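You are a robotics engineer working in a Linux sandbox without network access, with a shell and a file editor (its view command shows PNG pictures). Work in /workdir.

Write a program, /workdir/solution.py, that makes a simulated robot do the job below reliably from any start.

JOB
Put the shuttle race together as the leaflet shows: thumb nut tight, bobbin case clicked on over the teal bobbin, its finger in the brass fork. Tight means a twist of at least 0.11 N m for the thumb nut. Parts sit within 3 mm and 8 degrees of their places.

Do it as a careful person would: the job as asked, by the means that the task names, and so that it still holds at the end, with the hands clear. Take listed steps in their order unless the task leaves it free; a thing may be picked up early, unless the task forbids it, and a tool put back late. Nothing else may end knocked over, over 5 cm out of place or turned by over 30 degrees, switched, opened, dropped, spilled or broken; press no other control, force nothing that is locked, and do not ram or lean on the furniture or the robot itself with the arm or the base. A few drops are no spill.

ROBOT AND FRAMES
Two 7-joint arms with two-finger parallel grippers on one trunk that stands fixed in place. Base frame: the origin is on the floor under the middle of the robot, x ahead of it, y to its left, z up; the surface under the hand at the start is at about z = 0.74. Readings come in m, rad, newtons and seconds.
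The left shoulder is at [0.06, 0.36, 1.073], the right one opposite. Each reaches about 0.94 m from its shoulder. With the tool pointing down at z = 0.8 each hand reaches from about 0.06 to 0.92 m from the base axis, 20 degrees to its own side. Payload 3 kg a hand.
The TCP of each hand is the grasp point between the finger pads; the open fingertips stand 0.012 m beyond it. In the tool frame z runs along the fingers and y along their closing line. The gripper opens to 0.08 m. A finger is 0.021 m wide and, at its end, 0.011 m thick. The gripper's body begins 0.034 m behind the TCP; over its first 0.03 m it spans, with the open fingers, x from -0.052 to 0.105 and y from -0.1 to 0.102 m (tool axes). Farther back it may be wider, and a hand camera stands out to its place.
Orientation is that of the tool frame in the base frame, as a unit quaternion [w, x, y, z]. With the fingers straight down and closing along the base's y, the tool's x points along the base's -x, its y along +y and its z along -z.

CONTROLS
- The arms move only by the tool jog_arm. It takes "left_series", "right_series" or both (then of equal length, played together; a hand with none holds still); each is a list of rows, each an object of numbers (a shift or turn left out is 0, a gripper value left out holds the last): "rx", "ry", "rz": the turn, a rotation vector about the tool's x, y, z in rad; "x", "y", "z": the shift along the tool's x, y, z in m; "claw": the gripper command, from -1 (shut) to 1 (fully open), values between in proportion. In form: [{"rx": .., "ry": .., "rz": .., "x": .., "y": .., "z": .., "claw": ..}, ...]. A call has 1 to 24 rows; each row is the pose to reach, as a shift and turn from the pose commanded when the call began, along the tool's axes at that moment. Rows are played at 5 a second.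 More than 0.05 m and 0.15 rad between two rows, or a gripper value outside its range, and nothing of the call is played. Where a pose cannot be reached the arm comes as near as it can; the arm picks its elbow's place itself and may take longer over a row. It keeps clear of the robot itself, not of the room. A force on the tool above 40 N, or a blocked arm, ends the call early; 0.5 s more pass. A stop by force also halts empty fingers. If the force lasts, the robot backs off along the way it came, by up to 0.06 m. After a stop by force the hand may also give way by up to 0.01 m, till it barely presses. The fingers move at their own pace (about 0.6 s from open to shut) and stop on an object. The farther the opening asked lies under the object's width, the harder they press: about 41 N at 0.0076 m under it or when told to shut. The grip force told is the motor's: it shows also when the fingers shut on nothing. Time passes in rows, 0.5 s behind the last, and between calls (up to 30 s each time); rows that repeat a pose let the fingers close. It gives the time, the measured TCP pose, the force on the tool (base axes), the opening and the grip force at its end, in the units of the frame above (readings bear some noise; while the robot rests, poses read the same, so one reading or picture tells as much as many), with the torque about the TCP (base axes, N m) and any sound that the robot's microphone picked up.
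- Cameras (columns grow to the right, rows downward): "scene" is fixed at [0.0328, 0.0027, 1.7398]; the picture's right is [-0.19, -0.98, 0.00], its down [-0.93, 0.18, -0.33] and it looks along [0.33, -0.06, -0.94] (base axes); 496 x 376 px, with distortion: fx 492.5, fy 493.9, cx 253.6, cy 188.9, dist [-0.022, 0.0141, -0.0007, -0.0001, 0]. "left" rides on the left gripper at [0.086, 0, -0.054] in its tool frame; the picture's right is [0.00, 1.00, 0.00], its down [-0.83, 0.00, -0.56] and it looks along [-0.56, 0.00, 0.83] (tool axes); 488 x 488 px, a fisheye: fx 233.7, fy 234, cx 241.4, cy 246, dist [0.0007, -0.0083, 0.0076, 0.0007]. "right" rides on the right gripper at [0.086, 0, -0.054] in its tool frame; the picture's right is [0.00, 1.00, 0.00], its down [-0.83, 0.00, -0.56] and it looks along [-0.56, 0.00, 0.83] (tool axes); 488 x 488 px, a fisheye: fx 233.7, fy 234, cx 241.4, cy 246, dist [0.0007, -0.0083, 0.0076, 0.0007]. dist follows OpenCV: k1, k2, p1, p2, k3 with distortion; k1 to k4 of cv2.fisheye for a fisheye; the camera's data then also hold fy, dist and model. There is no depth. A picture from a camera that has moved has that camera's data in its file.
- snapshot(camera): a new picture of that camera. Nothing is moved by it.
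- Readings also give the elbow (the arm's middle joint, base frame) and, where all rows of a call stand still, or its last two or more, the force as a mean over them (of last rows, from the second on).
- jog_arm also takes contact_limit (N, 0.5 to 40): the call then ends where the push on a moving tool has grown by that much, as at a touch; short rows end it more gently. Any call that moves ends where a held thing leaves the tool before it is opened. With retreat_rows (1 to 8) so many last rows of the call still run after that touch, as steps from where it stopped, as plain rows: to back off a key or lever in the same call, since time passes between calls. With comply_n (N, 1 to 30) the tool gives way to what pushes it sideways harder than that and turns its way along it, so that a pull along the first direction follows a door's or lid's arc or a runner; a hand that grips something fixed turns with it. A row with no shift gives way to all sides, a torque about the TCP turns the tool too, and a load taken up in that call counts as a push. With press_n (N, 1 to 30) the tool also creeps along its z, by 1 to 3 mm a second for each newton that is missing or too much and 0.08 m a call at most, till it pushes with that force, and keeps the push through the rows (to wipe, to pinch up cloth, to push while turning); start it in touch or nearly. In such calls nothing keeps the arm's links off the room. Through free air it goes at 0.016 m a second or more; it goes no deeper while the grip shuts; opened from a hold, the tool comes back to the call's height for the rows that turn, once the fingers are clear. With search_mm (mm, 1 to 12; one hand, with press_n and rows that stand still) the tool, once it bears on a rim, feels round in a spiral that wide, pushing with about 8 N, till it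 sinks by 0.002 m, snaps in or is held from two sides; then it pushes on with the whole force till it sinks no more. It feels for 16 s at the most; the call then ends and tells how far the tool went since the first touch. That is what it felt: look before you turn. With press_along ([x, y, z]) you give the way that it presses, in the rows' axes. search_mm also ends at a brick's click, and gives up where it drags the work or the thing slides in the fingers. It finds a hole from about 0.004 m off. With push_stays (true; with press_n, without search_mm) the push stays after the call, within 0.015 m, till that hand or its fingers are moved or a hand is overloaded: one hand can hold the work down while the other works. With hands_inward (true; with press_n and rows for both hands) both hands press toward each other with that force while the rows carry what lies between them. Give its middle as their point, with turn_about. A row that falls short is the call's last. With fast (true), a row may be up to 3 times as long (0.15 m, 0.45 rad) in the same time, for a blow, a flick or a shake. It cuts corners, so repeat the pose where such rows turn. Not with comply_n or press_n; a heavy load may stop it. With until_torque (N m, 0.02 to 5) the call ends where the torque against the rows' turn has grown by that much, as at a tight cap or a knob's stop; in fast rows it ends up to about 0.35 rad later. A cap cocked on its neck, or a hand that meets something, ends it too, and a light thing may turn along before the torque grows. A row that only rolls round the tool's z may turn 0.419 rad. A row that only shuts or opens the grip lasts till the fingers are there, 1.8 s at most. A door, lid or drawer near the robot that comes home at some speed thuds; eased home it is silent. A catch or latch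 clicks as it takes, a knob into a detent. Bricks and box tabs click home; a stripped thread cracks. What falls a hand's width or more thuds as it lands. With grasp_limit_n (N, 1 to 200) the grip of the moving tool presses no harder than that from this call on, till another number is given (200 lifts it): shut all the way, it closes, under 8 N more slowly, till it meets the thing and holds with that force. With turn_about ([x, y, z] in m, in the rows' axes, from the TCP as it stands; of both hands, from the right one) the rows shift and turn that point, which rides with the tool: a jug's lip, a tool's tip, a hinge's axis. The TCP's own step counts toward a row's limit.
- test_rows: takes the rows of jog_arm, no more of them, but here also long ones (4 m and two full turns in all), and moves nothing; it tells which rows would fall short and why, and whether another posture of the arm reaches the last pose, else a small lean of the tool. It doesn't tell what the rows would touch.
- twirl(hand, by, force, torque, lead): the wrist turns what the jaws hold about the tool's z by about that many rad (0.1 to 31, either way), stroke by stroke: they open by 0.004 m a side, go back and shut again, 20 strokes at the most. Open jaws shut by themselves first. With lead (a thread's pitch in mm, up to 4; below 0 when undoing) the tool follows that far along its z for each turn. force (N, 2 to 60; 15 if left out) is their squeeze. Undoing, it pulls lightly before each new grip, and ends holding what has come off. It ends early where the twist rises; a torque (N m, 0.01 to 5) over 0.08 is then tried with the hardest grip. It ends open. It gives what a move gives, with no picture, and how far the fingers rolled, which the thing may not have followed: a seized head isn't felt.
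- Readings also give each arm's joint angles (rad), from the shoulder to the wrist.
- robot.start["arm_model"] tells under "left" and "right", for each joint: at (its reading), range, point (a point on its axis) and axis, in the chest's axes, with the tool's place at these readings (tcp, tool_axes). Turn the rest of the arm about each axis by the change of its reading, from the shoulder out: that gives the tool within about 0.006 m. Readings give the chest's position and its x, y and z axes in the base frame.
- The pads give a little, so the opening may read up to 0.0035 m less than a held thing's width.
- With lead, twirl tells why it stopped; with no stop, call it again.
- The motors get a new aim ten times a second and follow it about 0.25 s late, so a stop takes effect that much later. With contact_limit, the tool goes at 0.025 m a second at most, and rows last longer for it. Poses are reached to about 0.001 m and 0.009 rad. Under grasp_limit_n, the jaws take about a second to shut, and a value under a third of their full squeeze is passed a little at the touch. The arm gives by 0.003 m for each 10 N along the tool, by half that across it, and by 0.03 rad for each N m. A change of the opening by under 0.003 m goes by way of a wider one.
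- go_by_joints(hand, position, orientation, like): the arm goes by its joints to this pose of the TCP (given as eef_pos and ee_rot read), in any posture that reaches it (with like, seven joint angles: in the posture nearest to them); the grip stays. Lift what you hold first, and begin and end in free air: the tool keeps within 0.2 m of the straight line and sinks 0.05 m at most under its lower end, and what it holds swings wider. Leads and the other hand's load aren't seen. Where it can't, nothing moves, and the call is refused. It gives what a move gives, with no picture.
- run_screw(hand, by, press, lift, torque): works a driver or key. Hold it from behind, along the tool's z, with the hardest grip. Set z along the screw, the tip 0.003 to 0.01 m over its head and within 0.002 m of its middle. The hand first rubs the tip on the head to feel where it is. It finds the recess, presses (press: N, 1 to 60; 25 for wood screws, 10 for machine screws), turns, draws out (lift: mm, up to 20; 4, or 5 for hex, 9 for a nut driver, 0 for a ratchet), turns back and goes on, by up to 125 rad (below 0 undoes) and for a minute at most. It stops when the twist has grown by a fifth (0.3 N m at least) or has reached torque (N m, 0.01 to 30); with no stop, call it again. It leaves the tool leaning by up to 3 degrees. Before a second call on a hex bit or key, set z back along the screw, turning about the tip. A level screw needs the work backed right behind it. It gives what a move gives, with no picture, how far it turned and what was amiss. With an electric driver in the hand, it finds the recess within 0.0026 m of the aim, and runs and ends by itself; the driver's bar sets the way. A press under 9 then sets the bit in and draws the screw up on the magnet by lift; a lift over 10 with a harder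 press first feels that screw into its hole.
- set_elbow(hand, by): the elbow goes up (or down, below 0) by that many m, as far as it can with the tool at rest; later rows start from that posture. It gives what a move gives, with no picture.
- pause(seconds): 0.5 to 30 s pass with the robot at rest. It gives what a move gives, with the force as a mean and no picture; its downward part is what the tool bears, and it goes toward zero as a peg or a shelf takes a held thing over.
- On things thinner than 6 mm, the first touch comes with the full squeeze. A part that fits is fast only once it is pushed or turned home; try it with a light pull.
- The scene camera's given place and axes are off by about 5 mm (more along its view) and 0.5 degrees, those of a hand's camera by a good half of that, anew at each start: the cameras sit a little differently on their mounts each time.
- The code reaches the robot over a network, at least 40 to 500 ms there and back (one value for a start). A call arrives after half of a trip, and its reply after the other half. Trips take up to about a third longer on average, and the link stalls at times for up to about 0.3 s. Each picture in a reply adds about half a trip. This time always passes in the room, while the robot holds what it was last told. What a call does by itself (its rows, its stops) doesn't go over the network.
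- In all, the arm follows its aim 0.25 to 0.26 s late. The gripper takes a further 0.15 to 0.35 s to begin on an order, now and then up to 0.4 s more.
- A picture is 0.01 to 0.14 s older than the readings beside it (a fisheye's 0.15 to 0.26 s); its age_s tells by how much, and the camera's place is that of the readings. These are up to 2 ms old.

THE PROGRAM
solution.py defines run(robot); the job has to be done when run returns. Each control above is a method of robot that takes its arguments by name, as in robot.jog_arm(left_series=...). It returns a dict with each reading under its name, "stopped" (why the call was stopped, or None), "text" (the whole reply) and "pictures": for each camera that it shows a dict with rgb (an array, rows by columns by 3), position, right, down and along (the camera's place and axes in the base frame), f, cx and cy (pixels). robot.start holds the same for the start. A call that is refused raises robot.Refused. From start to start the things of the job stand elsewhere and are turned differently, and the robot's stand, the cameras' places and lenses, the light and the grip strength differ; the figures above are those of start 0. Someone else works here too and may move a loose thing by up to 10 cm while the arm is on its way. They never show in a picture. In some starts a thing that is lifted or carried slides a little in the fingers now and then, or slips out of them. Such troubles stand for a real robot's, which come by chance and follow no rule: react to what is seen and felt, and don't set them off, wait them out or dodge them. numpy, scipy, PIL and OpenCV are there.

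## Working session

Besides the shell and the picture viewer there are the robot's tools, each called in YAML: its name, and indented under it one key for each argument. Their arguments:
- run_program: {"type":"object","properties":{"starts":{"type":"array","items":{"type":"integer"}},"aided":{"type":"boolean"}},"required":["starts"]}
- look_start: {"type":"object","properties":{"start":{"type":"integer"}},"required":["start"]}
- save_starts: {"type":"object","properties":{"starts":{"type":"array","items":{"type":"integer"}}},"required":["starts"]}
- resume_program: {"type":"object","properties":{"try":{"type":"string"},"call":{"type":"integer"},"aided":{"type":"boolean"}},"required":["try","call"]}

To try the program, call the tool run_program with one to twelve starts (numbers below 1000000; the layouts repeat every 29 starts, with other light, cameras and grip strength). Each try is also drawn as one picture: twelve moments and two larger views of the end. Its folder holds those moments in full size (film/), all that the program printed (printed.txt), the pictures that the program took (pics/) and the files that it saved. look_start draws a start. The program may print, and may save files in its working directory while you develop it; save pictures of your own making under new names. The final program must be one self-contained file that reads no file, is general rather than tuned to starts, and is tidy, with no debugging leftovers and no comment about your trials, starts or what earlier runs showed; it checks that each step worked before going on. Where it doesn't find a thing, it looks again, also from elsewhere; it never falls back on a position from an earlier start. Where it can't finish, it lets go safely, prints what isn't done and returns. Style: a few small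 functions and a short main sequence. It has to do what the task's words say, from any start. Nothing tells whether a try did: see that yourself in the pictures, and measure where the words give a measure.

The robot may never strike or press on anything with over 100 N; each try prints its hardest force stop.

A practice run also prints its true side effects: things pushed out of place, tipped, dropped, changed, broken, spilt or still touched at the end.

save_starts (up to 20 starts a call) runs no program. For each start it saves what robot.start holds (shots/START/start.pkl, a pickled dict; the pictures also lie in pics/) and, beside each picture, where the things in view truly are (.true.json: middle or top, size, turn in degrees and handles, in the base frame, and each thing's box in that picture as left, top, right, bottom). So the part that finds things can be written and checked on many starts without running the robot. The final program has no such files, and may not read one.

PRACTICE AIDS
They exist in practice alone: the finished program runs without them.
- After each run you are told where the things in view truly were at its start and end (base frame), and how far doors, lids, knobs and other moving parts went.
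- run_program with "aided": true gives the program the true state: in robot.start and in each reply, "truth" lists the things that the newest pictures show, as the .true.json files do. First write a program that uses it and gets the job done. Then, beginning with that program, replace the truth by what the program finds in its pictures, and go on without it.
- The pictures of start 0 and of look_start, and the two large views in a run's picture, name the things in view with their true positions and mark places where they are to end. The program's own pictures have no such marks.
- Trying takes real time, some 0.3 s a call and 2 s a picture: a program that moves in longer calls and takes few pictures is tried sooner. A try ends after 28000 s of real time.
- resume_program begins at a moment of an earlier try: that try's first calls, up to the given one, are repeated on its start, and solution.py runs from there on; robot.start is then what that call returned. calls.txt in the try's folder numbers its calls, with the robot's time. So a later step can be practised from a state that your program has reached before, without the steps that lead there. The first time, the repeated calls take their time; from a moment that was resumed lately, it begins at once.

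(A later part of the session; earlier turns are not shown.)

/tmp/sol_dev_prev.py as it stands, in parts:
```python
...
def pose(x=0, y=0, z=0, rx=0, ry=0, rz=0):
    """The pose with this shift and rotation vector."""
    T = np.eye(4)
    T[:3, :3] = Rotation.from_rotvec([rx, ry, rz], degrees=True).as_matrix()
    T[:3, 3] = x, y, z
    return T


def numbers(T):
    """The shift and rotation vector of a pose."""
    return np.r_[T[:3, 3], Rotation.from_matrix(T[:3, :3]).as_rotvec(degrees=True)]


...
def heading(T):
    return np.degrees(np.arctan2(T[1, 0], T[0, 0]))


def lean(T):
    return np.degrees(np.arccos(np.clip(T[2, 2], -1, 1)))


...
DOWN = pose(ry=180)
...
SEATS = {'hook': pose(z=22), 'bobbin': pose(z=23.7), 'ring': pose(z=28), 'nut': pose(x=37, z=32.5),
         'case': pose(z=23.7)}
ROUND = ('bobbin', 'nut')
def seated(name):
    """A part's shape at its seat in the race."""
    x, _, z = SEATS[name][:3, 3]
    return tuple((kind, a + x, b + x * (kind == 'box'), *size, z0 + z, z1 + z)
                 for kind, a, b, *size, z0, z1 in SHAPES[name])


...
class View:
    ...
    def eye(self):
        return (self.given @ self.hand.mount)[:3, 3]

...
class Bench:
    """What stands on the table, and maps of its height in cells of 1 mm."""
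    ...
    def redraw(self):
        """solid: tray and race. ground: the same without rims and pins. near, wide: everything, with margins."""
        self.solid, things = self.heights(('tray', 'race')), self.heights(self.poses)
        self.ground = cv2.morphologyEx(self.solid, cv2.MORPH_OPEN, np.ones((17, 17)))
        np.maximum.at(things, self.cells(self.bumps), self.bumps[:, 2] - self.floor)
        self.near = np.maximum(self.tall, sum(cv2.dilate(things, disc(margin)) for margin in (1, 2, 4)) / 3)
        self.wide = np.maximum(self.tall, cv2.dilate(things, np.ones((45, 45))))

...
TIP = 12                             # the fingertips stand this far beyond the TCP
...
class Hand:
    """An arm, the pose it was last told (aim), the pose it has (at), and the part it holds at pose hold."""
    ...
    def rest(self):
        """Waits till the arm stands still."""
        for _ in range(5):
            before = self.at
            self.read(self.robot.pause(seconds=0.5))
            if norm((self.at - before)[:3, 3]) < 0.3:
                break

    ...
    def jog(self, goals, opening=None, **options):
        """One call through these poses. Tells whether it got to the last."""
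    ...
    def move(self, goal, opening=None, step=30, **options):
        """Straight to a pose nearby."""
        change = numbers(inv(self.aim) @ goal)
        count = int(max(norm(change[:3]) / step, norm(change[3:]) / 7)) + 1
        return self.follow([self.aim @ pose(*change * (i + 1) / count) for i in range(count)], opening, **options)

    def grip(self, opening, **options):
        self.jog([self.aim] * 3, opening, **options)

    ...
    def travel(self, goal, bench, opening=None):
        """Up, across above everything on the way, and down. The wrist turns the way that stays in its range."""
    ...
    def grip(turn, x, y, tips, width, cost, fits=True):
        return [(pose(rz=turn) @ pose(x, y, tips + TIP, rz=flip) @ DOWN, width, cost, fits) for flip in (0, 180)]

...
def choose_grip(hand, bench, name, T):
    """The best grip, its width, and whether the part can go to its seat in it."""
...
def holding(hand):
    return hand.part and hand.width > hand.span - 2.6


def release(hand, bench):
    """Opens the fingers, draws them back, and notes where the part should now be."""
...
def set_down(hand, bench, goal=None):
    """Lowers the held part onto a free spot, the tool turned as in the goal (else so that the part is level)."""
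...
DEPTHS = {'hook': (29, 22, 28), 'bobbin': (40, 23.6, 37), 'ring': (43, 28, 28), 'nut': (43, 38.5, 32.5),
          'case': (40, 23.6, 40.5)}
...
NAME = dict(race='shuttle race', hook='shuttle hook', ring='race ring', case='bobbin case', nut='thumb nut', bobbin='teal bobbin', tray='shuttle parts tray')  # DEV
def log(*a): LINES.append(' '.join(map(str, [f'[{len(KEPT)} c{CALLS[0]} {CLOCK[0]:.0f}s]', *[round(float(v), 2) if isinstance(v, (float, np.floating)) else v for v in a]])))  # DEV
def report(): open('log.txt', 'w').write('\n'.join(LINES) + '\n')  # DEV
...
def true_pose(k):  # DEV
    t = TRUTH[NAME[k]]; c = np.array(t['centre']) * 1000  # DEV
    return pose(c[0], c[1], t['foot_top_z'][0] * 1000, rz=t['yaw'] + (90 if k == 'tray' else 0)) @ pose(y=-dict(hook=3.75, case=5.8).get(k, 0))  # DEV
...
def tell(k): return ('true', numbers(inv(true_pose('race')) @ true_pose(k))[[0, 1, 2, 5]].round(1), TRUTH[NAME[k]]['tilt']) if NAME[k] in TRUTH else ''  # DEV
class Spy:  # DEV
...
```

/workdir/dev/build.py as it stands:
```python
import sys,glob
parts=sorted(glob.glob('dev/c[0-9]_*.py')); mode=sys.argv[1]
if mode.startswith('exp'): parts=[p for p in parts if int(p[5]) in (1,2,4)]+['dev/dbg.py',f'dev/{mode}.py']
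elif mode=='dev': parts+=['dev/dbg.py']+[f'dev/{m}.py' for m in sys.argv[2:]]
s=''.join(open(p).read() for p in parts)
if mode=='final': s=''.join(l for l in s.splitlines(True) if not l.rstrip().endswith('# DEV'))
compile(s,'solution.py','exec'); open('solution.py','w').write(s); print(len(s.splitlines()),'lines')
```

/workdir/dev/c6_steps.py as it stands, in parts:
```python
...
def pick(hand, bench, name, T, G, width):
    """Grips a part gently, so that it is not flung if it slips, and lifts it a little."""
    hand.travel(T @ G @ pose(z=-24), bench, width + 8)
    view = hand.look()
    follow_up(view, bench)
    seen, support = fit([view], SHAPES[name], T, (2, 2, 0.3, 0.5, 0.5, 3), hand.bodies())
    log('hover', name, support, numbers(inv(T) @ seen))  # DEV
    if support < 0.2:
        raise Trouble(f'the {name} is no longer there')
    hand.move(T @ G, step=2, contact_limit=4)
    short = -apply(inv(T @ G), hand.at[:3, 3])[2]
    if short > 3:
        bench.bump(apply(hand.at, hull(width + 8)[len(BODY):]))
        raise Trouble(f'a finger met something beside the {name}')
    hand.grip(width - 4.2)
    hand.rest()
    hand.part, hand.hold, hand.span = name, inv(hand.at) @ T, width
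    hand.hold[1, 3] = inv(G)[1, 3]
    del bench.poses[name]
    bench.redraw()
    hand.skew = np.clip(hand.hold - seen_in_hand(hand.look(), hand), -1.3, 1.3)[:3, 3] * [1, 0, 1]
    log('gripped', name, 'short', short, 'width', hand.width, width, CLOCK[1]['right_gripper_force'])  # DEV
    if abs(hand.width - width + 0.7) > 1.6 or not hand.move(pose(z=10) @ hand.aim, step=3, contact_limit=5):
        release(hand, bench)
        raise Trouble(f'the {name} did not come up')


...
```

```bash
cd /workdir && cat dev/expT.py; sed -n 1,60p dev/t.py
```

```text
def feel(hand, bench, label, T, z):
    top = pose(*T[:2, 3], TABLE + z + TIP, rz=heading(hand.aim @ DOWN)) @ DOWN
    hand.travel(pose(z=12) @ top, bench, 0)
    out = []
    for limit in 3, 3, 1.5:
        hand.move(pose(z=4) @ top, step=4)
        hand.move(pose(z=-4) @ top, step=1, contact_limit=limit)
        a = hand.at[2, 3] - TABLE - TIP, CLOCK[1]['right_wrist_force'][2]
        hand.rest()
        out.append(np.array([*a, hand.at[2, 3] - TABLE - TIP, CLOCK[1]['right_wrist_force'][2]]))
    hand.move(pose(z=20) @ top)
    print('feel', label, z, *out)

def run(robot):
    robot = Spy(robot)
    left, right, bench = Hand(robot, 'left'), Hand(robot, 'right'), Bench()
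    get_bearings(left, right, bench)
    race = bench.poses['race']
    bearing = np.degrees(np.arctan2(*(race[:2, 3] - right.shoulder)[::-1]))
    for roll in -100, 0, 100:
        for tilt in -25, 25:
            right.travel(pose(*race[:2, 3], 760, rz=bearing + roll) @ DOWN @ pose(ry=tilt) @ pose(-45, 0, -70), bench, 80)
            right.look()
    right.travel(pose(*race[:2, 3], 850, rz=heading(race)) @ DOWN, bench, 0)
    feel(right, bench, 'rim', race @ pose(0, -20), 27)
    feel(right, bench, 'rim+', race @ pose(0, 25), 27)
    feel(right, bench, 'stud', race @ pose(37, 0), 41.8)
    feel(right, bench, 'pin', race @ pose(-37, 0), 34.3)
    feel(right, bench, 'base', race @ pose(48, 28), 14.4)
    spot = free_spot(right, bench)
    feel(right, bench, 'table', spot, 0)
    for k, z in ('nut', 15.4), ('bobbin', 11), ('case', 18.4), ('hook', 16.4):
        if NAME[k] in TRUTH:
            T = true_pose(k); feel(right, bench, k, T, z + T[2, 3] - TABLE)
    T = bench.poses['tray']
    feel(right, bench, 'tray', T @ pose(-40, -40), 6)
    right.travel(pose(z=120) @ right.aim, bench)
    report()
import sys,glob,pickle,time; sys.path.insert(0,'dev')
for f in sorted(glob.glob('dev/c[0-9]_*.py')): exec(compile(open(f).read(),f,'exec'))
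from geo import load,put,grid,gam
NAME=dict(race='shuttle race',hook='shuttle hook',ring='race ring',case='bobbin case',nut='thumb nut',bobbin='teal bobbin',tray='shuttle parts tray')
class H:
    def __init__(s): s.mount=np.eye(4)
def true_pose(truth,k):
    t=truth[NAME[k]]; c=np.array(t['centre'])*1000
    return pose(c[0],c[1],t['foot_top_z'][0]*1000,rz=t['yaw']+(90 if k=='tray' else 0))@pose(y=-dict(hook=3.75,case=5.8).get(k,0))
def show(view,bodies,c,half,n=330,dots=True):
    a=c-view.eye; D=norm(a); a/=D; r=view.given[:3,0]; ex=-r+(r@a)*a; ex/=norm(ex); ey=np.cross(a,ex)
    g=((np.arange(n)+.5)/n*2-1)*half
    im=gam(cv2.remap(view.picture['rgb'],view.pixels(c+g[None,:,None]*ex+g[:,None,None]*ey).astype(np.float32),None,cv2.INTER_CUBIC),0.75).copy()
    for i,(S,T) in enumerate(bodies if dots else []):
        W=apply(T,visible_edges(S,T,view.eye,bodies[:i]+bodies[i+1:])[:,:3])-view.eye; W=W*(D/(W@a))[:,None]
        for x,y in zip(W@ex,W@ey): cv2.circle(im,(int((x/half+1)*n/2*16-8),int((y/half+1)*n/2*16-8)),12,(255,0,0),-1,cv2.LINE_AA,4)
    return im
def label(im,s):
    cv2.putText(im,s,(3,12),0,0.42,(0,0,0),3,cv2.LINE_AA); cv2.putText(im,s,(3,12),0,0.42,(255,255,0),1,cv2.LINE_AA); return im
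np.set_printoptions(precision=2,suppress=True,linewidth=160)
def mk(p,h=None):
    h=h or H(); R=np.eye(4); R[:3,:3]=p['R']; R[:3,3]=p['position']*1000-p['R']@CAMERA; h.at=R; h.side=p['side']; return View(p,h)
def rect(view,T,hx,hy,res):
    X,Y=np.meshgrid(np.arange(hx,-hx,-res)-res/2,np.arange(hy,-hy,-res)-res/2,indexing='ij')
    return cv2.remap(view.picture['rgb'],view.pixels(apply(T,np.stack([X,Y,0*X],-1))).astype(np.float32),None,cv2.INTER_CUBIC)
def start_data(s):
    ps=[load(f'data/{s}/survey{k}.pkl') for k in range(8)]; tr={}; hs=dict(left=H(),right=H())
    for p in ps: tr.update(p['truth'])
    vs=[mk(p,hs[p['side']]) for p in ps]; g=level_grid((520,0),(70,450),6)
    for h in hs.values(): h.table_tint=np.median(np.vstack([sample(v.tint,v.pixels(g))[v.sharpness(g)>0.03] for v in vs if v.hand is h]),0)
    return vs,tr,hs
def true_ground(tr):
    T=true_pose(tr,'tray')
    def ground(P):
        q=apply(inv(T),P); return TABLE+6*((abs(q[...,0])<95)&(abs(q[...,1])<115))+9*(np.hypot(q[...,0]-44,q[...,1]-48)<22)
    return ground
```

```bash
cd /workdir && cat > dev/exp22.py <<'E'

def short(r): return ' | '.join(l for l in r['text'].splitlines() if not l.startswith(('left_','chest','right_','right joints','time')))[:330]
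def run(robot):
    robot = Spy(robot)
    left, hand, bench = Hand(robot, 'left'), Hand(robot, 'right'), Bench()
    hand.table_tint = np.zeros(2)
    left.travel(pose(370,540,1100)@DOWN,bench)
    rng=np.random.default_rng(2)
    for name in SEATS:
        for k in NAME:
            if k in ('race','tray') or list(SEATS).index(k)>=list(SEATS).index(name): bench.poses[k]=true_pose(k)
        bench.redraw(); T=bench.poses[name]
        G,width,fits=choose_grip(hand,bench,name,T)
        hand.travel(T@G@pose(z=-24),bench,width+8); hand.move(T@G,step=2,contact_limit=4); hand.grip(width-4.2); hand.rest()
        hand.part,hand.span=name,width; hand.hold=inv(hand.at)@true_pose(name); del bench.poses[name]; bench.redraw()
        hand.move(pose(z=10)@hand.aim,step=3)
        meets,bears,fingertips=DEPTHS[name]
        turn=pose(rz=heading(inv(bench.poses['race'])@hand.at@hand.hold)) if name in ROUND else np.eye(4)
        def tool(height,x=0,y=0): return bench.poses['race']@pose(x,y,height-SEATS[name][2,3])@SEATS[name]@turn@inv(hand.hold)
        hand.travel(tool(55),bench); robot.snapshot(camera='right')
        for method in 'BABABA':
            hand.move(tool(meets+6),step=5); hand.rest()
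            if hand.width<width-3: log('lost'); report(); return
            bench.poses['race']=race=true_pose('race'); old=hand.hold; hand.hold=inv(hand.at)@true_pose(name)
            a=rng.uniform(0,6.3); n=2*np.cos(a),2*np.sin(a)
            hand.move(tool(meets+3,*n),step=5,contact_limit=3)
            hand.move(tool(bears-2,*n),step=1,contact_limit=3); hand.rest()
            before=tell(name); t0=CLOCK[0]; z0=hand.at[2,3]
            if method=='A': hand.jog([hand.aim]*2,press_n=8,search_mm=3)
            else:
                i=np.arange(1,25); r=np.minimum(i/8,2.2); w=i*np.pi/4
                hand.jog([hand.aim@pose(x,y) for x,y in zip(r*np.cos(w),r*np.sin(w))][:23]+[hand.aim],press_n=3)
            txt=short(CLOCK[1]); hand.aim=hand.at; hand.rest()
            log(name,method,before,'->',tell(name),'sank',z0-hand.at[2,3],'t',CLOCK[0]-t0,'race moved',numbers(inv(race)@true_pose('race'))[[0,1,5]],'hold',numbers(inv(hand.hold)@inv(hand.at)@true_pose(name))[:3].round(1),CLOCK[1]['right_wrist_force'],txt); report()
        for _ in range(6):
            at=inv(true_pose('race'))@true_pose(name)
            if min(at[2,3]-bears,hand.at[2,3]-740-TIP-fingertips)<1.3: break
            hand.move(tool(meets+6),step=5); hand.rest(); bench.poses['race']=true_pose('race'); hand.hold=inv(hand.at)@true_pose(name)
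            hand.move(tool(bears-2),step=1,contact_limit=3); hand.rest()
        release(hand,bench); del bench.poses[name]; bench.shapes['race']+=seated(name); bench.redraw()
    report()
E
python3 dev/build.py dev exp22
```

```text
1177 lines
```

run_program:
  starts: [2]
  aided: true

```text
start 2: the program ran to its end; ended at 562 s after 279 calls; force stops 0; side effects: none; picture: runs/036_start2/film.png
truly, at the start (base frame, m): shuttle race middle [0.481, 0.012, 0.761], turned 160.0 degrees; shuttle hook middle [0.629, 0.013, 0.749], turned -20.0 degrees; teal bobbin middle [0.65, -0.106, 0.746], turned 116.0 degrees; race ring middle [0.468, 0.131, 0.746], turned -88.0 degrees; thumb nut middle [0.534, 0.12, 0.748], turned 28.0 degrees; bobbin case middle [0.516, -0.344, 0.749], turned 176.0 degrees; shuttle parts tray middle [0.48, -0.204, 0.747], turned -89.0 degrees; yellow t-shirt middle [0.756, 0.35, 0.777]; leaflet middle [0.806, -0.072, 0.873], turned -92.0 degrees; green long-sleeved top middle [0.753, -0.453, 0.769]
truly, at the end (base frame, m): shuttle race middle [0.476, 0.006, 0.761], turned 166.0 degrees; shuttle hook middle [0.476, 0.002, 0.771], turned 173.0 degrees; teal bobbin middle [0.476, 0.004, 0.77], turned 112.0 degrees; race ring middle [0.476, 0.006, 0.774], turned 165.0 degrees; thumb nut middle [0.441, 0.015, 0.786], turned 33.0 degrees; bobbin case middle [0.481, -0.004, 0.785], turned 163.0 degrees; shuttle parts tray middle [0.48, -0.204, 0.747], turned -89.0 degrees; leaflet middle [0.806, -0.072, 0.873], turned -92.0 degrees; yellow t-shirt middle [0.756, 0.35, 0.777]
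```

```bash
cd /workdir && sed 's/array//g; s/  */ /g' runs/036_start2/log.txt | cut -c1-520
```

```text
[0 c1 3s] grip hook [ 0. 6.1 18.5 0. ] 17.4 cost 0.27 0.5 roll -53.36
[0 c17 37s] hook B ('true', ([-0.2, 2.6, 28. , -0. ]), 0) -> ('true', ([-0.2, 2.6, 28. , -0. ]), 0) sank 0.1 t 6.5 race moved [ 0. 0. -0.] hold [-0.3 0.4 -0.1] [-0.8, 0.4, 2.7] 
[0 c23 47s] jog stopped in row 2 (right hand): it sank and bears again, or is held from two sides; the commanded pose is now t [-0.69 -2.67 5.69 -0.47 -0.03 0.02] {'press_n': 8, 'search_mm': 3}
[0 c24 48s] hook A ('true', ([-1.1, 2.2, 28. , -0. ]), 0) -> ('true', ([-0.2, -0.6, 22. , -1. ]), 1) sank 5.7 t 5.3 race moved [ 0. 0. -0.] hold [-0.2 0. -0. ] [-0.1, -0.3, 0.1] the right tool went since the first touch: [-0.0004, 0.0022, -0.0056] | stopped in row 2 (right hand): it sank and bears again, or is held from two sides; the commanded pose is now the measured one
[0 c32 63s] hook B ('true', ([ 1.2, -1.2, 22. , -0. ]), 1) -> ('true', ([ 0.3, -1.5, 22. , -0. ]), 1) sank 0.0 t 6.5 race moved [ 0. 0. -0.] hold [ 0.1 -0.3 0.4] [0.2, 0.0, -0.3] 
[0 c38 76s] jog stopped in row 2 (right hand): it sank and bears again, or is held from two sides; the commanded pose is now t [ 2.42 -1.63 5.4 -0.6 -0.13 0.25] {'press_n': 8, 'search_mm': 3}
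[0 c39 77s] hook A ('true', ([ 2.7, 0.4, 28. , -0. ]), 0) -> ('true', ([-0.1, -0.6, 22. , -0. ]), 1) sank 5.4 t 7.6 race moved [ 0. 0. -0.] hold [ 0.7 -0.3 0.3] [-1.2, -0.3, -1.0] the right tool went since the first touch: [0.0032, -0.0001, -0.0055] | stopped in row 2 (right hand): it sank and bears again, or is held from two sides; the commanded pose is now the measured one
[0 c48 92s] hook B ('true', ([-2. , -1.3, 28. , -0. ]), 0) -> ('true', ([-0.9, -0.9, 25. , 2. ]), 0) sank 2.4 t 6.5 race moved [ 0. 0. -0.] hold [-0.8 0.3 -0. ] [-3.6, 0.1, -0.4] 
[0 c54 103s] jog stopped in row 2 (right hand): it sank and bears again, or is held from two sides; the commanded pose is now t [ 0.58 1.45 4.9 -0.16 0.38 -0.13] {'press_n': 8, 'search_mm': 3}
[0 c55 104s] hook A ('true', ([-0.7, -1.9, 27. , -0. ]), 0) -> ('true', ([-0.1, -0.6, 22. , -0. ]), 1) sank 4.8 t 5.6 race moved [ 0. 0. -0.] hold [ 0.8 -0.1 -0.1] [0.2, -0.3, -0.3] the right tool went since the first touch: [-0.0012, -0.0014, -0.0049] | stopped in row 2 (right hand): it sank and bears again, or is held from two sides; the commanded pose is now the measured one
[0 c57 107s] grip bobbin [ 0. 0. 15. -90.] 20.2 cost 0.01 0 roll 2.71
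[0 c72 137s] bobbin B ('true', ([ 0.6, 1.3, 39. , -44. ]), 1) -> ('true', ([ 0.6, 1.3, 35. , -43. ]), 5) sank 3.8 t 6.5 race moved [ 0. 0. -0.] hold [-0.1 -0.2 -0.1] [-0.2, 2.2, 2.2] 
[0 c79 162s] bobbin A ('true', ([ 0.9, 0.3, 35. , -44. ]), 4) -> ('true', ([ 1.2, 2.6, 33. , -47. ]), 29) sank 0.0 t 18.3 race moved [-1.28 0.6 -0. ] hold [ 0. -4. -1.5] [-5.1, 5.4, 7.4] the right tool went since the first touch: [-0.0033, -0.0043, 0.0]
[0 c87 175s] bobbin B ('true', ([ -3. , 5.3, 39. , -44. ]), 28) -> ('true', ([ -2.3, 3.4, 37. , -44. ]), 27) sank 2.2 t 6.5 race moved [ 0. 0. -0.] hold [-0. -0.6 0. ] [-1.2, 1.6, 2.2] 
[0 c93 188s] jog stopped in row 2 (right hand): it sank and bears again, or is held from two sides; the commanded pose is now t [ 1.86 1.05 5.53 0.32 -0.4 0.33] {'press_n': 8, 'search_mm': 3}
[0 c94 189s] bobbin A ('true', ([ -2.8, -1. , 38. , -44. ]), 28) -> ('true', ([ 1.3, -0.6, 36. , -44. ]), 13) sank 5.6 t 7.5 race moved [ 0. 0. -0.] hold [0. 0.6 3.3] [0.0, -0.4, -1.0] the right tool went since the first touch: [-0.0036, 0.0011, -0.0051] | stopped in row 2 (right hand): it sank and bears again, or is held from two sides; the commanded pose is now the measured one
[0 c101 202s] bobbin B ('true', ([ -1.9, -0.7, 38. , -44. ]), 13) -> ('true', ([ -0.9, -0.3, 38. , -43. ]), 6) sank 0.9 t 6.5 race moved [ 0. 0. -0.] hold [-0.1 0.7 1.1] [-1.5, 0.6, 0.8] 
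[0 c107 215s] jog stopped in row 2 (right hand): it sank and bears again, or is held from two sides; the commanded pose is now t [ 0.14 2.56 1.23 0.49 -0.6 0.42] {'press_n': 8, 'search_mm': 3}
[0 c108 216s] bobbin A ('true', ([ 0.6, 1.3, 38. , -44. ]), 6) -> ('true', ([ 2.2, -0.3, 37. , -45. ]), 7) sank 1.2 t 8.5 race moved [ 0. 0. -0.] hold [-0.5 -0.8 0.6] [0.9, -0.3, 0.7] the right tool went since the first touch: [-0.0013, 0.0015, 0.0] | stopped in row 2 (right hand): it sank and bears again, or is held from two sides; the commanded pose is now the measured one
[0 c110 219s] grip ring [ 0. 24.8 17.2 -90. ] 13.8 cost 1.23 0.07 roll 133.34
[0 c124 249s] ring B ('true', ([-2.6, 1.2, 42. , -0. ]), 0) -> ('true', ([-0.3, 0.9, 37. , -0. ]), 1) sank 4.2 t 6.5 race moved [0. 0. 1.] hold [ 0.3 0.5 -1.9] [-1.4, 2.8, 0.2] 
[0 c130 260s] jog stopped in row 2 (right hand): it sank and bears again, or is held from two sides; the commanded pose is now t [ 1.99 0.4 13.9 0.56 -0.59 -0.51] {'press_n': 8, 'search_mm': 3}
[0 c131 261s] ring A ('true', ([-2.5, -1.9, 41. , -0. ]), 1) -> ('true', ([-0.3, 0.9, 28. , -0. ]), 2) sank 13.9 t 5.8 race moved [ 0. 0. -0.] hold [0.1 1.2 0.1] [-1.7, 1.4, 0.4] the right tool went since the first touch: [-0.0021, -0.001, -0.0133] | stopped in row 2 (right hand): it sank and bears again, or is held from two sides; the commanded pose is now the measured one
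[0 c138 275s] jog None [-0.51 0.65 10.2 0. 0. -0. ] {'press_n': 3}
[0 c139 276s] ring B ('true', ([-1.3, 0.6, 40. , -0. ]), 2) -> ('true', ([-0.9, -0.3, 30. , -0. ]), 1) sank 10.2 t 7.6 race moved [ 0. 0. -0.] hold [ 0.1 -0.8 -0.3] [-3.3, 0.5, -0.4] 
[0 c145 286s] jog stopped in row 2 (right hand): it sank and bears again, or is held from two sides; the commanded pose is now t [ 0.9 0.09 14.41 0.1 -0.35 0.48] {'press_n': 8, 'search_mm': 3}
[0 c146 287s] ring A ('true', ([-1.9, -0.7, 41. , -0. ]), 1) -> ('true', ([-0.9, -0.3, 28. , -0. ]), 0) sank 14.4 t 4.3 race moved [ 0. 0. -0.] hold [0.5 0.3 0.9] [-0.3, 0.1, 0.1] the right tool went since the first touch: [-0.0001, -0.0003, -0.0073] | stopped in row 2 (right hand): it sank and bears again, or is held from two sides; the commanded pose is now the measured one
[0 c155 302s] ring B ('true', ([ 3.2, 0. , 42. , -0. ]), 1) -> ('true', ([ 0.9, 0.3, 41. , -1. ]), 0) sank 1.4 t 6.5 race moved [ 0. 0. -0.] hold [0.3 0.1 0.4] [2.5, -1.3, 2.1] 
[0 c162 314s] jog stopped in row 2 (right hand): it sank and bears again, or is held from two sides; the commanded pose is now t [ 1.46 0.49 14.41 0.13 -0.19 -0.51] {'press_n': 8, 'search_mm': 3}
[0 c163 316s] ring A ('true', ([ 0. , -3.2, 42. , -0. ]), 0) -> ('true', ([-0.9, -0.3, 28. , -0. ]), 0) sank 14.4 t 6.7 race moved [ 0. 0. -0.] hold [-1.2 0.1 0.3] [-0.5, 0.2, -0.1] the right tool went since the first touch: [0.0, -0.0033, -0.0142] | stopped in row 2 (right hand): it sank and bears again, or is held from two sides; the commanded pose is now the measured one
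[0 c165 318s] grip nut [ 0. 0. 15.5 30. ] 19.4 cost 0.06 0 roll 12.64
[0 c179 346s] nut B ('true', ([ 35.7, 0.7, 41. , -133. ]), 0) -> ('true', ([ 36.7, 0.4, 38. , -133. ]), 0) sank 4.1 t 6.6 race moved [-0.33 0.95 1. ] hold [-0.5 -0.2 0.8] [-2.7, 0.8, 2.1] 
[0 c186 361s] jog stopped in row 2 (right hand): it sank and bears again, or is held from two sides; the commanded pose is now t [ 0.97 -0.33 5. 0.16 -0.04 0.16] {'press_n': 8, 'search_mm': 3}
[0 c187 362s] nut A ('true', ([ 37.3, 1.6, 42. , -133. ]), 2) -> ('true', ([ 36.7, -0.3, 38. , -129. ]), 0) sank 5.8 t 8.8 race moved [0.64 1.26 1. ] hold [1. 0.7 2.1] [-1.5, 0.8, 1.1] the right tool went since the first touch: [-0.0008, -0.0016, -0.0016] | stopped in row 2 (right hand): it sank and bears again, or is held from two sides; the commanded pose is now the measured one
[0 c196 378s] nut B ('true', ([ 36.4, 0. , 39. , -127. ]), 0) -> ('true', ([ 36.4, 0. , 38. , -126. ]), 0) sank 1.5 t 6.5 race moved [-0.29 0.96 1. ] hold [-0.3 -0.2 0.7] [-2.6, -1.6, 2.0] 
[0 c202 390s] jog stopped in row 2 (right hand): it sank and bears again, or is held from two sides; the commanded pose is now t [ 0.98 0.8 5.69 -0.18 -0.21 0.16] {'press_n': 8, 'search_mm': 3}
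[0 c203 391s] nut A ('true', ([ 35.4, -0.2, 42. , -133. ]), 0) -> ('true', ([ 36.4, -0.6, 38. , -134. ]), 0) sank 5.7 t 7.3 race moved [-0.28 0.96 1. ] hold [-0.5 -0.5 1.5] [0.8, -0.8, -0.7] the right tool went since the first touch: [-0.0009, -0.0008, -0.005] | stopped in row 2 (right hand): it sank and bears again, or is held from two sides; the commanded pose is now the measured one
[0 c211 405s] nut B ('true', ([ 38.8, -2. , 43. , -133. ]), 1) -> ('true', ([ 37.6, 0. , 38. , -131. ]), 0) sank 5.2 t 6.5 race moved [ 1.22 -0.71 -2. ] hold [-0.1 0.4 -0.1] [-1.0, -0.8, 3.6] 
[0 c218 418s] jog stopped in row 2 (right hand): it sank and bears again, or is held from two sides; the commanded pose is now t [ 0.44 -0.83 6.5 -0.05 0.1 0. ] {'press_n': 8, 'search_mm': 3}
[0 c219 420s] nut A ('true', ([ 36.7, -1.6, 42. , -133. ]), 1) -> ('true', ([ 37.4, -0.3, 38. , -133. ]), 0) sank 6.5 t 7.6 race moved [0. 0. 0.] hold [-1. -0.2 2.6] [-0.3, 0.1, -0.6] the right tool went since the first touch: [-0.0002, -0.0004, -0.0053] | stopped in row 2 (right hand): it sank and bears again, or is held from two sides; the commanded pose is now the measured one
[0 c221 422s] grip case [ 0. 0. 23.5 -130. ] 24.6 cost 3.72 0.0 roll 43.27
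[0 c235 451s] case B ('true', ([-0.8, 1.2, 37. , 0. ]), 1) -> ('true', ([-0.4, 2.5, 36. , -3. ]), 1) sank 1.0 t 6.5 race moved [0. 0. 0.] hold [ 0.3 0.7 -0.1] [0.7, -0.1, 3.0] 
[0 c244 478s] jog None [-0.87 -3.49 9.49 0.69 -0.6 -1.49] {'press_n': 8, 'search_mm': 3}
[0 c245 479s] case A ('true', ([ 2.8, -0.9, 35. , 0. ]), 1) -> ('true', ([-0.9, 1.2, 35. , -1. ]), 2) sank 9.5 t 20.4 race moved [0. 0. 0.] hold [0.7 0.7 9.6] [-0.3, 8.5, 8.7] 
[0 c254 495s] case B ('true', ([-3.8, 4.6, 36. , 0. ]), 2) -> ('true', ([-4.1, 5.5, 35. , 0. ]), 4) sank 0.5 t 7.6 race moved [-0. 0. 0.] hold [ 0. 0.2 -0.4] [1.8, -0.3, 3.0] 
[0 c261 519s] case A ('true', ([-0.1, -1.7, 39. , 0. ]), 4) -> ('true', ([ 0.5, -2.6, 35. , 3. ]), 2) sank 5.1 t 18.2 race moved [0.97 0.26 0. ] hold [ 0.8 -0.3 0.9] [1.1, -1.5, 10.4] the right tool went since the first touch: [-0.0016, 0.0005, -0.0045]
[0 c269 532s] case B ('true', ([ 2.1, 2. , 40. , 0. ]), 2) -> ('true', ([ 0.1, 1.5, 36. , 0. ]), 2) sank 3.4 t 6.5 race moved [-0. 0. 0.] hold [-0.3 0.1 0. ] [1.7, 0.2, 2.3] 
[0 c277 558s] case A ('true', ([ 3.3, 1.3, 40. , 0. ]), 2) -> ('true', ([-1.7, 3.2, 37. , -3. ]), 1) sank 5.9 t 18.8 race moved [0.97 0.26 0. ] hold [0.3 0.4 4.1] [-0.5, 11.0, 5.2] the right tool went since the first touch: [0.0036, -0.0027, -0.0062]
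```

```bash
cd /workdir && sed -n '/located bobbin/,/does not go in/p' runs/030_start95/log.txt | head -24 | sed 's/array//g; s/  */ /g' | cut -c1-200; echo; sed -n '/located case/,/does not sit/p' runs/030_start100/log.txt | head -22 | sed 's/array//g; s/  */ /g' | cut -c1-200;  echo; sed -n '/located hook/,/does not go/p' runs/030_start110/log.txt | head -18 | sed 's/array//g; s/  */ /g' | cut -c1-200; grep -h mount runs/030*/log.txt | cut -c1-200
```

```text
[23 c98 213s] located bobbin [-0.1 -0.2 0.1 0. 0. 0. ]
[23 c98 213s] grip bobbin [ 0. 0. 15. 60.] 20.2 cost 0.01 0 roll 1.56
[24 c102 222s] hover bobbin 0.46 [ 0.18 0.54 -0.2 -0.05 -0.01 -0. ]
[25 c107 231s] in hand bobbin 0.43 [ 0.27 -0.1 -0.31] [ 0.01 -0.3 -0.03] 19.5 [0.5 0.4 0.4 0. 0.3 0. ]
[25 c107 231s] gripped bobbin short -1.5 width 19.5 20.2 20.7
[26 c112 238s] follow race 0.37 [-0.14 0.25 0.06] [-0.1 0.5 0.1 0.4 0. 0. ]
[26 c112 238s] in hand bobbin 0.57 [-1.32 0.14 0.67] [-0.19 0.3 -0. ] 19.5 [ 0.9 1.1 -0.6 0. 0.4 0. ]
[26 c115 245s] insert bobbin [0 0] above 2.3 base [ 1.38 0.45 36.71 0.12 0.39 -99.99] tips 39.3 ('true', ([ 0.3, 2. , 38. , 118. ]), 0)
[27 c118 248s] follow race 0.39 [0.07 0.1 0.08] [-0.2 0.6 0.1 0.4 0. 0. ]
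[27 c118 248s] in hand bobbin 0.56 [-0.49 0.02 0.05] [ 0.44 -0.22 -0. ] 19.5 [ 1.3 1.9 -0.6 0. 0.3 0. ]
[27 c121 254s] insert bobbin [0 0] above 4.0 base [ -0.99 -0.49 38.05 0.2 -0.28 -100.07] tips 41.0 ('true', ([ -2.8, 1.5, 39. , 118. ]), 0)
[28 c124 257s] follow race 0.41 [-0.13 -0.2 -0.06] [-0. 0.5 0.1 0.4 0. 0. ]
[28 c124 257s] in hand bobbin 0.57 [-0.38 -0.03 0.07] [ 0.31 -0.2 -0. ] 19.5 [ 1.4 2.6 -1.6 0. 0.6 0. ]
[28 c129 266s] insert bobbin [0.9 0. ] above 3.5 base [ 1.58 -0.15 37.14 0.11 0.06 -99.92] tips 40.5 ('true', ([ -0.7, 2.1, 39. , 118. ]), 1)
[29 c132 269s] follow race 0.4 [ 0.03 -0.34 0.01] [0.3 0.5 0.1 0.4 0. 0. ]
[29 c132 269s] in hand bobbin 0.57 [-0.31 -0.11 -0.06] [ 0.53 -0.04 -0. ] 19.5 [ 2.5 3.4 -1.4 0. 0.5 1. ]
[29 c135 276s] insert bobbin [-0.45 0.78] above 4.1 base [ -0.46 1.12 37.46 -0.07 0.02 -99.93] tips 41.1 ('true', ([ -2.5, 3.4, 39. , 118. ]), 1)
[30 c138 278s] follow race 0.4 [ 0.26 -0.1 -0.02] [0.4 0.8 0.1 0.4 0. 0. ]
[30 c138 278s] in hand bobbin 0.58 [-0.13 0.01 -0.11] [ 0.08 -0.15 -0.01] 19.5 [ 2.3 3.5 -1.9 0. 0.2 1. ]
[30 c141 284s] insert bobbin [-0.45 -0.78] above 4.1 base [ -0.25 -0.47 37.26 -0.14 -0.16 -99.92] tips 41.1 ('true', ([ -2.8, 1.5, 39. , 118. ]), 1)
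[31 c144 287s] follow race 0.41 [-0.14 0.36 -0. ] [0. 0.6 0.1 0.4 0. 0. ]
[31 c144 287s] in hand bobbin 0.59 [ 0.01 -0. -0.15] [ 0.23 -0.13 -0.01] 19.5 [ 2. 3.7 -1.5 0. 0.4 1. ]
[31 c147 294s] insert bobbin [0.45 0.78] above 3.8 base [ 0.07 -0.1 36.75 -0.24 0.29 -99.97] tips 40.8 ('true', ([ -2.7, 2.4, 39. , 118. ]), 2)
[32 c150 297s] follow race 0.39 [-0.24 -0.04 0.07] [0.1 0.4 0.1 0.4 0. 0. ]

[42 c249 492s] located case [ 0. 0.8 -0.9 0.8 0. 0. ]
[42 c249 492s] grip case [ 0. 0. 20. 130.] 24.6 cost 0.07 0.0 roll -14.88
[43 c252 502s] follow tray 0.33 [ 0.04 0.4 -0.01] [ 3.8 0.6 -0.1 0.1 0. 0. ]
[43 c252 502s] hover case 0.44 [-0.84 1.68 0.27 -0.04 0.16 -0.21]
[44 c257 510s] in hand case 0.45 [-0.53 0.01 -2.08] [-0.03 0.61 -0.53] 23.7 [-0.4 -0.5 1.2 -0.7 0.6 0. ]
[44 c257 510s] gripped case short -0.2 width 23.7 24.6 20.9
[45 c261 517s] follow race 0.35 [-0.64 0.37 0.29] [ 0.9 1.3 -0.1 -0.1 0. 0. ]
[45 c261 517s] in hand case 0.47 [-0.33 0.08 -2.07] [-0.07 -0.14 -2.31] 23.7 [ 0.3 -0.1 1. -2.7 0.4 0. ]
[45 c264 523s] insert case [0 0] above 3.0 base [-0.01 0.16 36.46 0.18 -0.16 -0.08] tips 43.5 ('true', ([-1.7, 1.6, 37. , 2. ]), 1)
[46 c268 527s] follow race 0.32 [0.17 0.01 0.05] [ 0.9 1.1 -0.1 -0.1 0. 0. ]
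[46 c268 527s] in hand case 0.46 [-0.42 -0.1 -1.46] [-0.04 0.09 0.07] 23.7 [-0.5 0.4 0.6 -2.1 0.2 1. ]
[46 c271 533s] insert case [0 0] above 2.9 base [ 0.17 0.1 36.52 0.15 -0.07 -0.06] tips 43.4 ('true', ([-1.7, 1.6, 37. , 2. ]), 1)
[47 c274 536s] follow race 0.33 [ 0.25 0.1 -0.01] [ 1.1 0.9 -0.1 -0.1 0. 0. ]
[47 c274 536s] in hand case 0.45 [-0.43 0. -1.31] [-0.02 0.01 -1.31] 23.7 [-0.5 -0.5 1. -3.4 0.1 1. ]
[47 c277 542s] insert case [0.9 0. ] above 2.8 base [ 0.55 0.03 36.43 0.05 0.16 0.03] tips 43.3 ('true', ([-0.5, 1.4, 37. , 4. ]), 1)
[48 c280 545s] follow race 0.31 [-0.11 -0.01 0.01] [ 1. 1. -0.1 -0.1 0. 0. ]
[48 c280 545s] in hand case 0.45 [-0.47 -0.01 -1.44] [-0.24 -0.09 -2.22] 23.7 [-0.3 -0.1 1.1 -6.3 0.2 1. ]
[48 c283 551s] insert case [-0.45 0.78] above 2.9 base [-0.38 1.61 36.66 0.39 0.14 0.01] tips 43.4 ('true', ([-2.1, 2.8, 37. , 6. ]), 1)
[49 c286 554s] follow race 0.35 [ 0.07 -0.5 0.02] [ 0.5 0.8 -0.1 -0. 0. 0. ]
[49 c286 554s] in hand case 0.44 [-0.35 0.07 -1.17] [-0.19 -0.18 -2.3 ] 23.7 [-0.7 -0.8 0.7 -8.4 0.2 1. ]
[49 c289 560s] insert case [-0.45 -0.78] above 2.6 base [-0.97 -0.89 36.23 0.09 -0.09 -0.11] tips 43.1 ('true', ([-2.2, 0.8, 37. , 8. ]), 1)
[50 c292 563s] follow race 0.33 [-0.05 0.44 -0.04] [ 1. 1. -0.1 -0.1 0. 0. ]

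[15 c57 131s] located hook [ 0.4 -0.6 0.2 1.4 0. 0. ]
[15 c57 131s] grip hook [ 0. 6.1 18.5 180. ] 17.4 cost 0.12 0.5 roll -23.66
[16 c61 139s] hover hook 0.6 [-0.32 -0.28 0.08 0.04 0.02 -1.91]
[17 c66 146s] in hand hook 0.48 [ 0.02 0.19 -0.2 ] [ 0.35 0.28 -3.7 ] 16.4 [-0.1 -0.5 0.4 -2.3 0.4 0. ]
[17 c66 146s] gripped hook short 0.2 width 16.4 17.4 13.4
[18 c70 154s] follow race 0.5 [-0. -0.35 -0.03] [-0.7 -0.4 0.2 -0.5 0. 0. ]
[18 c70 154s] in hand hook 0.49 [ 0.5 0.3 -0.84] [ 0.24 -0.28 -3.53] 16.4 [ 0.1 -0.2 1.3 -2.7 0.4 0. ]
[18 c73 159s] insert hook [0 0] above 5.86 base [-0.33 -1.21 27.86 -0.05 -0.08 -0.13] tips 33.9 ('true', ([-1.5, -2.2, 27. , 2. ]), 2)
[19 c76 162s] follow race 0.46 [-0.15 0.48 0.05] [-0.7 0.1 0.2 -0.4 0. 0. ]
[19 c76 162s] in hand hook 0.46 [ 0.32 0.27 -0.95] [-1.36 0.7 0.64] 16.4 [ 0.4 0.4 3. -2. 1.5 2. ]
[19 c79 167s] insert hook [0 0] above 5.4 base [ 0.47 -0.34 27.92 0.02 -0.01 -0.02] tips 33.4 ('true', ([-0.9, -0.9, 26. , 2. ]), 1)
[20 c83 170s] follow race 0.47 [ 0.21 -0.29 -0.03] [-0.6 -0.3 0.2 -0.4 0. 0. ]
[20 c83 170s] in hand hook 0.47 [ 0.3 0.14 -0.27] [-0.74 -0.22 0.44] 16.4 [ 0.5 -0.5 1.9 -2. 0.8 1. ]
[20 c86 175s] insert hook [0.9 0. ] above 6.3 base [ 0.2 1.8 28.83 -0.09 0.15 -0.23] tips 34.3 ('true', ([-0.8, 1.3, 27. , 1. ]), 2)
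[21 c89 177s] follow race 0.5 [ 0.05 -0.03 -0.02] [-0.6 -0.3 0.2 -0.5 0. 0. ]
[21 c89 177s] in hand hook 0.47 [ 0.33 0.25 -0.16] [-0.02 -0.56 0.35] 16.4 [ 0.9 -0.8 2.1 -1.3 0.4 2. ]
[21 c92 182s] insert hook [-0.45 0.78] above 6.3 base [ 0.25 1.92 28.77 0.04 -0.03 0.15] tips 34.3 ('true', ([-0.8, 1.3, 27. , 1. ]), 2)
[22 c95 184s] follow race 0.47 [0.11 0.08 0.06] [-0.4 -0.3 0.2 -0.4 0. 0. ]
[12 c47 101s] mount [ 0.26 -2.    0.03] [-0.18 -1.62  0.3   0.19  0.17  0.1 ] 0.54 [-0.1  0.2  0.  -0.4  0.   0. ]
[12 c46 105s] mount [-1.51  1.34  1.63] [-1.3   1.49  1.77  0.07 -0.04 -0.07] 0.62 [-0.1  0.2  0.  -0.3  0.   0. ]
[12 c43 90s] mount [-1.76  2.27 -5.78] [-1.37  1.74 -5.99 -0.24  0.08 -0.5 ] 0.56 [-0.5 -0.3  0.  -0.4  0.   0. ]
[12 c46 98s] mount [ 0.44  3.61 -2.28] [-0.13  3.67 -2.28  0.01  0.14  0.23] 0.58 [ 0.1  0.2 -0.   0.2  0.   0. ]
[12 c43 106s] mount [-3.65 -2.55  1.48] [-3.29 -3.28  1.33 -0.27 -0.17  0.09] 0.57 [-0.1 -0.   0.  -0.   0.   0. ]
[12 c46 97s] mount [ 1.94  0.16 -0.88] [ 1.31  0.34 -0.82  0.06  0.22  0.14] 0.64 [ 0.2 -0.2 -0.   0.2  0.   0. ]
[12 c43 105s] mount [-0.5   1.14 -4.08] [-0.24  1.37 -3.92  0.12  0.05 -0.31] 0.59 [ 0.4  0.   0.  -0.3  0.   0. ]
[12 c43 101s] mount [ 0.04 -2.53  1.65] [-0.64 -2.33  1.69  0.1   0.15  0.27] 0.56 [ 0.1  0.4 -0.   0.4  0.   0. ]
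```

```bash
cd /workdir && cat > dev/exp22.py <<'E'

def short(r): return ' | '.join(l for l in r['text'].splitlines() if not l.startswith(('left_','chest','right_','right joints','time')))[36:110]
def run(robot):
    robot = Spy(robot)
    left, hand, bench = Hand(robot, 'left'), Hand(robot, 'right'), Bench()
    hand.table_tint = np.zeros(2)
    left.travel(pose(370,540,1100)@DOWN,bench)
    rng=np.random.default_rng(int(TRUTH['shuttle race']['yaw']+400))
    for k in NAME:
        if NAME[k] in TRUTH: bench.poses[k]=true_pose(k)
    for name in 'hook','bobbin','case':
      meets,bears,fingertips=DEPTHS[name]; fingertips=min(fingertips,37)
      def tool(height,x=0,y=0): return bench.poses['race']@pose(x,y,height-SEATS[name][2,3])@SEATS[name]@turn@inv(hand.hold)
      methods='A' if name=='hook' else 'AACACAa'
      for i,method in enumerate(methods):
        if hand.part and (norm((hand.hold-first)[:3,3])>1.5 or lean(true_pose(name))>4 or not holding(hand)):
            if holding(hand): hand.hold=first; set_down(hand,bench)
            hand.part=None; robot.snapshot(camera='right')
        if not hand.part:
            T=bench.poses[name]=true_pose(name); bench.redraw()
            if TRUTH[NAME[name]]['tilt']>20: log('tipped'); report(); return
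            G,width,fits=choose_grip(hand,bench,name,T)
            hand.travel(T@G@pose(z=-24),bench,width+8); hand.move(T@G,step=2,contact_limit=4); hand.grip(width-4.2); hand.rest()
            hand.part,hand.span=name,width; first=hand.hold=inv(hand.at)@true_pose(name); del bench.poses[name]; bench.redraw()
            hand.move(pose(z=10)@hand.aim,step=3)
            turn=pose(rz=heading(inv(bench.poses['race'])@hand.at@hand.hold)) if name in ROUND else np.eye(4)
            try: hand.travel(tool(55),bench)
            except Trouble as t: log(t)
            robot.snapshot(camera='right')
            if not holding(hand): continue
            hand.grip(0); log('firm',hand.width,CLOCK[1]['right_gripper_force']); hand.span-=1.2
        bench.poses['race']=race=true_pose('race')
        a=rng.uniform(0,6.3); n=np.array([np.cos(a),np.sin(a)])*(1.6 if method!='a' else 0)
        hand.move(tool(meets+3,*n),step=5,contact_limit=3)
        hand.move(tool(bears-2,*n),step=1,contact_limit=3); hand.rest()
        before=tell(name); t0=CLOCK[0]; z0=hand.at[2,3]
        if hand.at[2,3]-740-TIP-fingertips>1.5:
            if method in 'Aa': hand.jog([hand.aim]*2,press_n=8,search_mm=3)
            else:
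                i_=np.arange(1,49); r=i_/48*2.2; w=i_*np.pi/6; c=hand.aim
                for k in range(0,48,8):
                    hand.jog([pose(z=(hand.aim-c)[2,3])@c@pose(x,y) for x,y in zip(r*np.cos(w),r*np.sin(w))][k:k+8],press_n=3); hand.aim=pose(z=(hand.at-hand.aim)[2,3])@hand.aim
                    if z0-hand.at[2,3]>1.6: break
                hand.aim=hand.at; hand.move(pose(z=-8)@hand.aim,step=1,contact_limit=4)
        txt=short(CLOCK[1]); hand.aim=hand.at; hand.rest()
        log(name,method,before[1:],'->',tell(name)[1:],'tips',hand.at[2,3]-752,'sank',z0-hand.at[2,3],'t',CLOCK[0]-t0,'race',numbers(inv(race)@true_pose('race'))[[0,1,5]].round(1),'hold',numbers(inv(hand.hold)@inv(hand.at)@true_pose(name))[:3].round(1),CLOCK[1]['right_wrist_force'],txt,hand.heard); report()
        if i<len(methods)-1: hand.move(pose(z=16)@hand.aim,step=4); hand.rest(); hand.hold=inv(hand.at)@true_pose(name)
      if hand.part: release(hand,bench)
      bench.poses.pop(name,0); bench.shapes['race']+=seated(name); bench.redraw(); log('end',tell(name))
    report()
E
python3 dev/build.py dev exp22; sed -i 's/if not arrived and .on the row. not in/if not arrived and "press_n" not in options and "on the row" not in/' dev/c4_hand.py; python3 dev/build.py dev exp22
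```

```text
1186 lines
1186 lines
```

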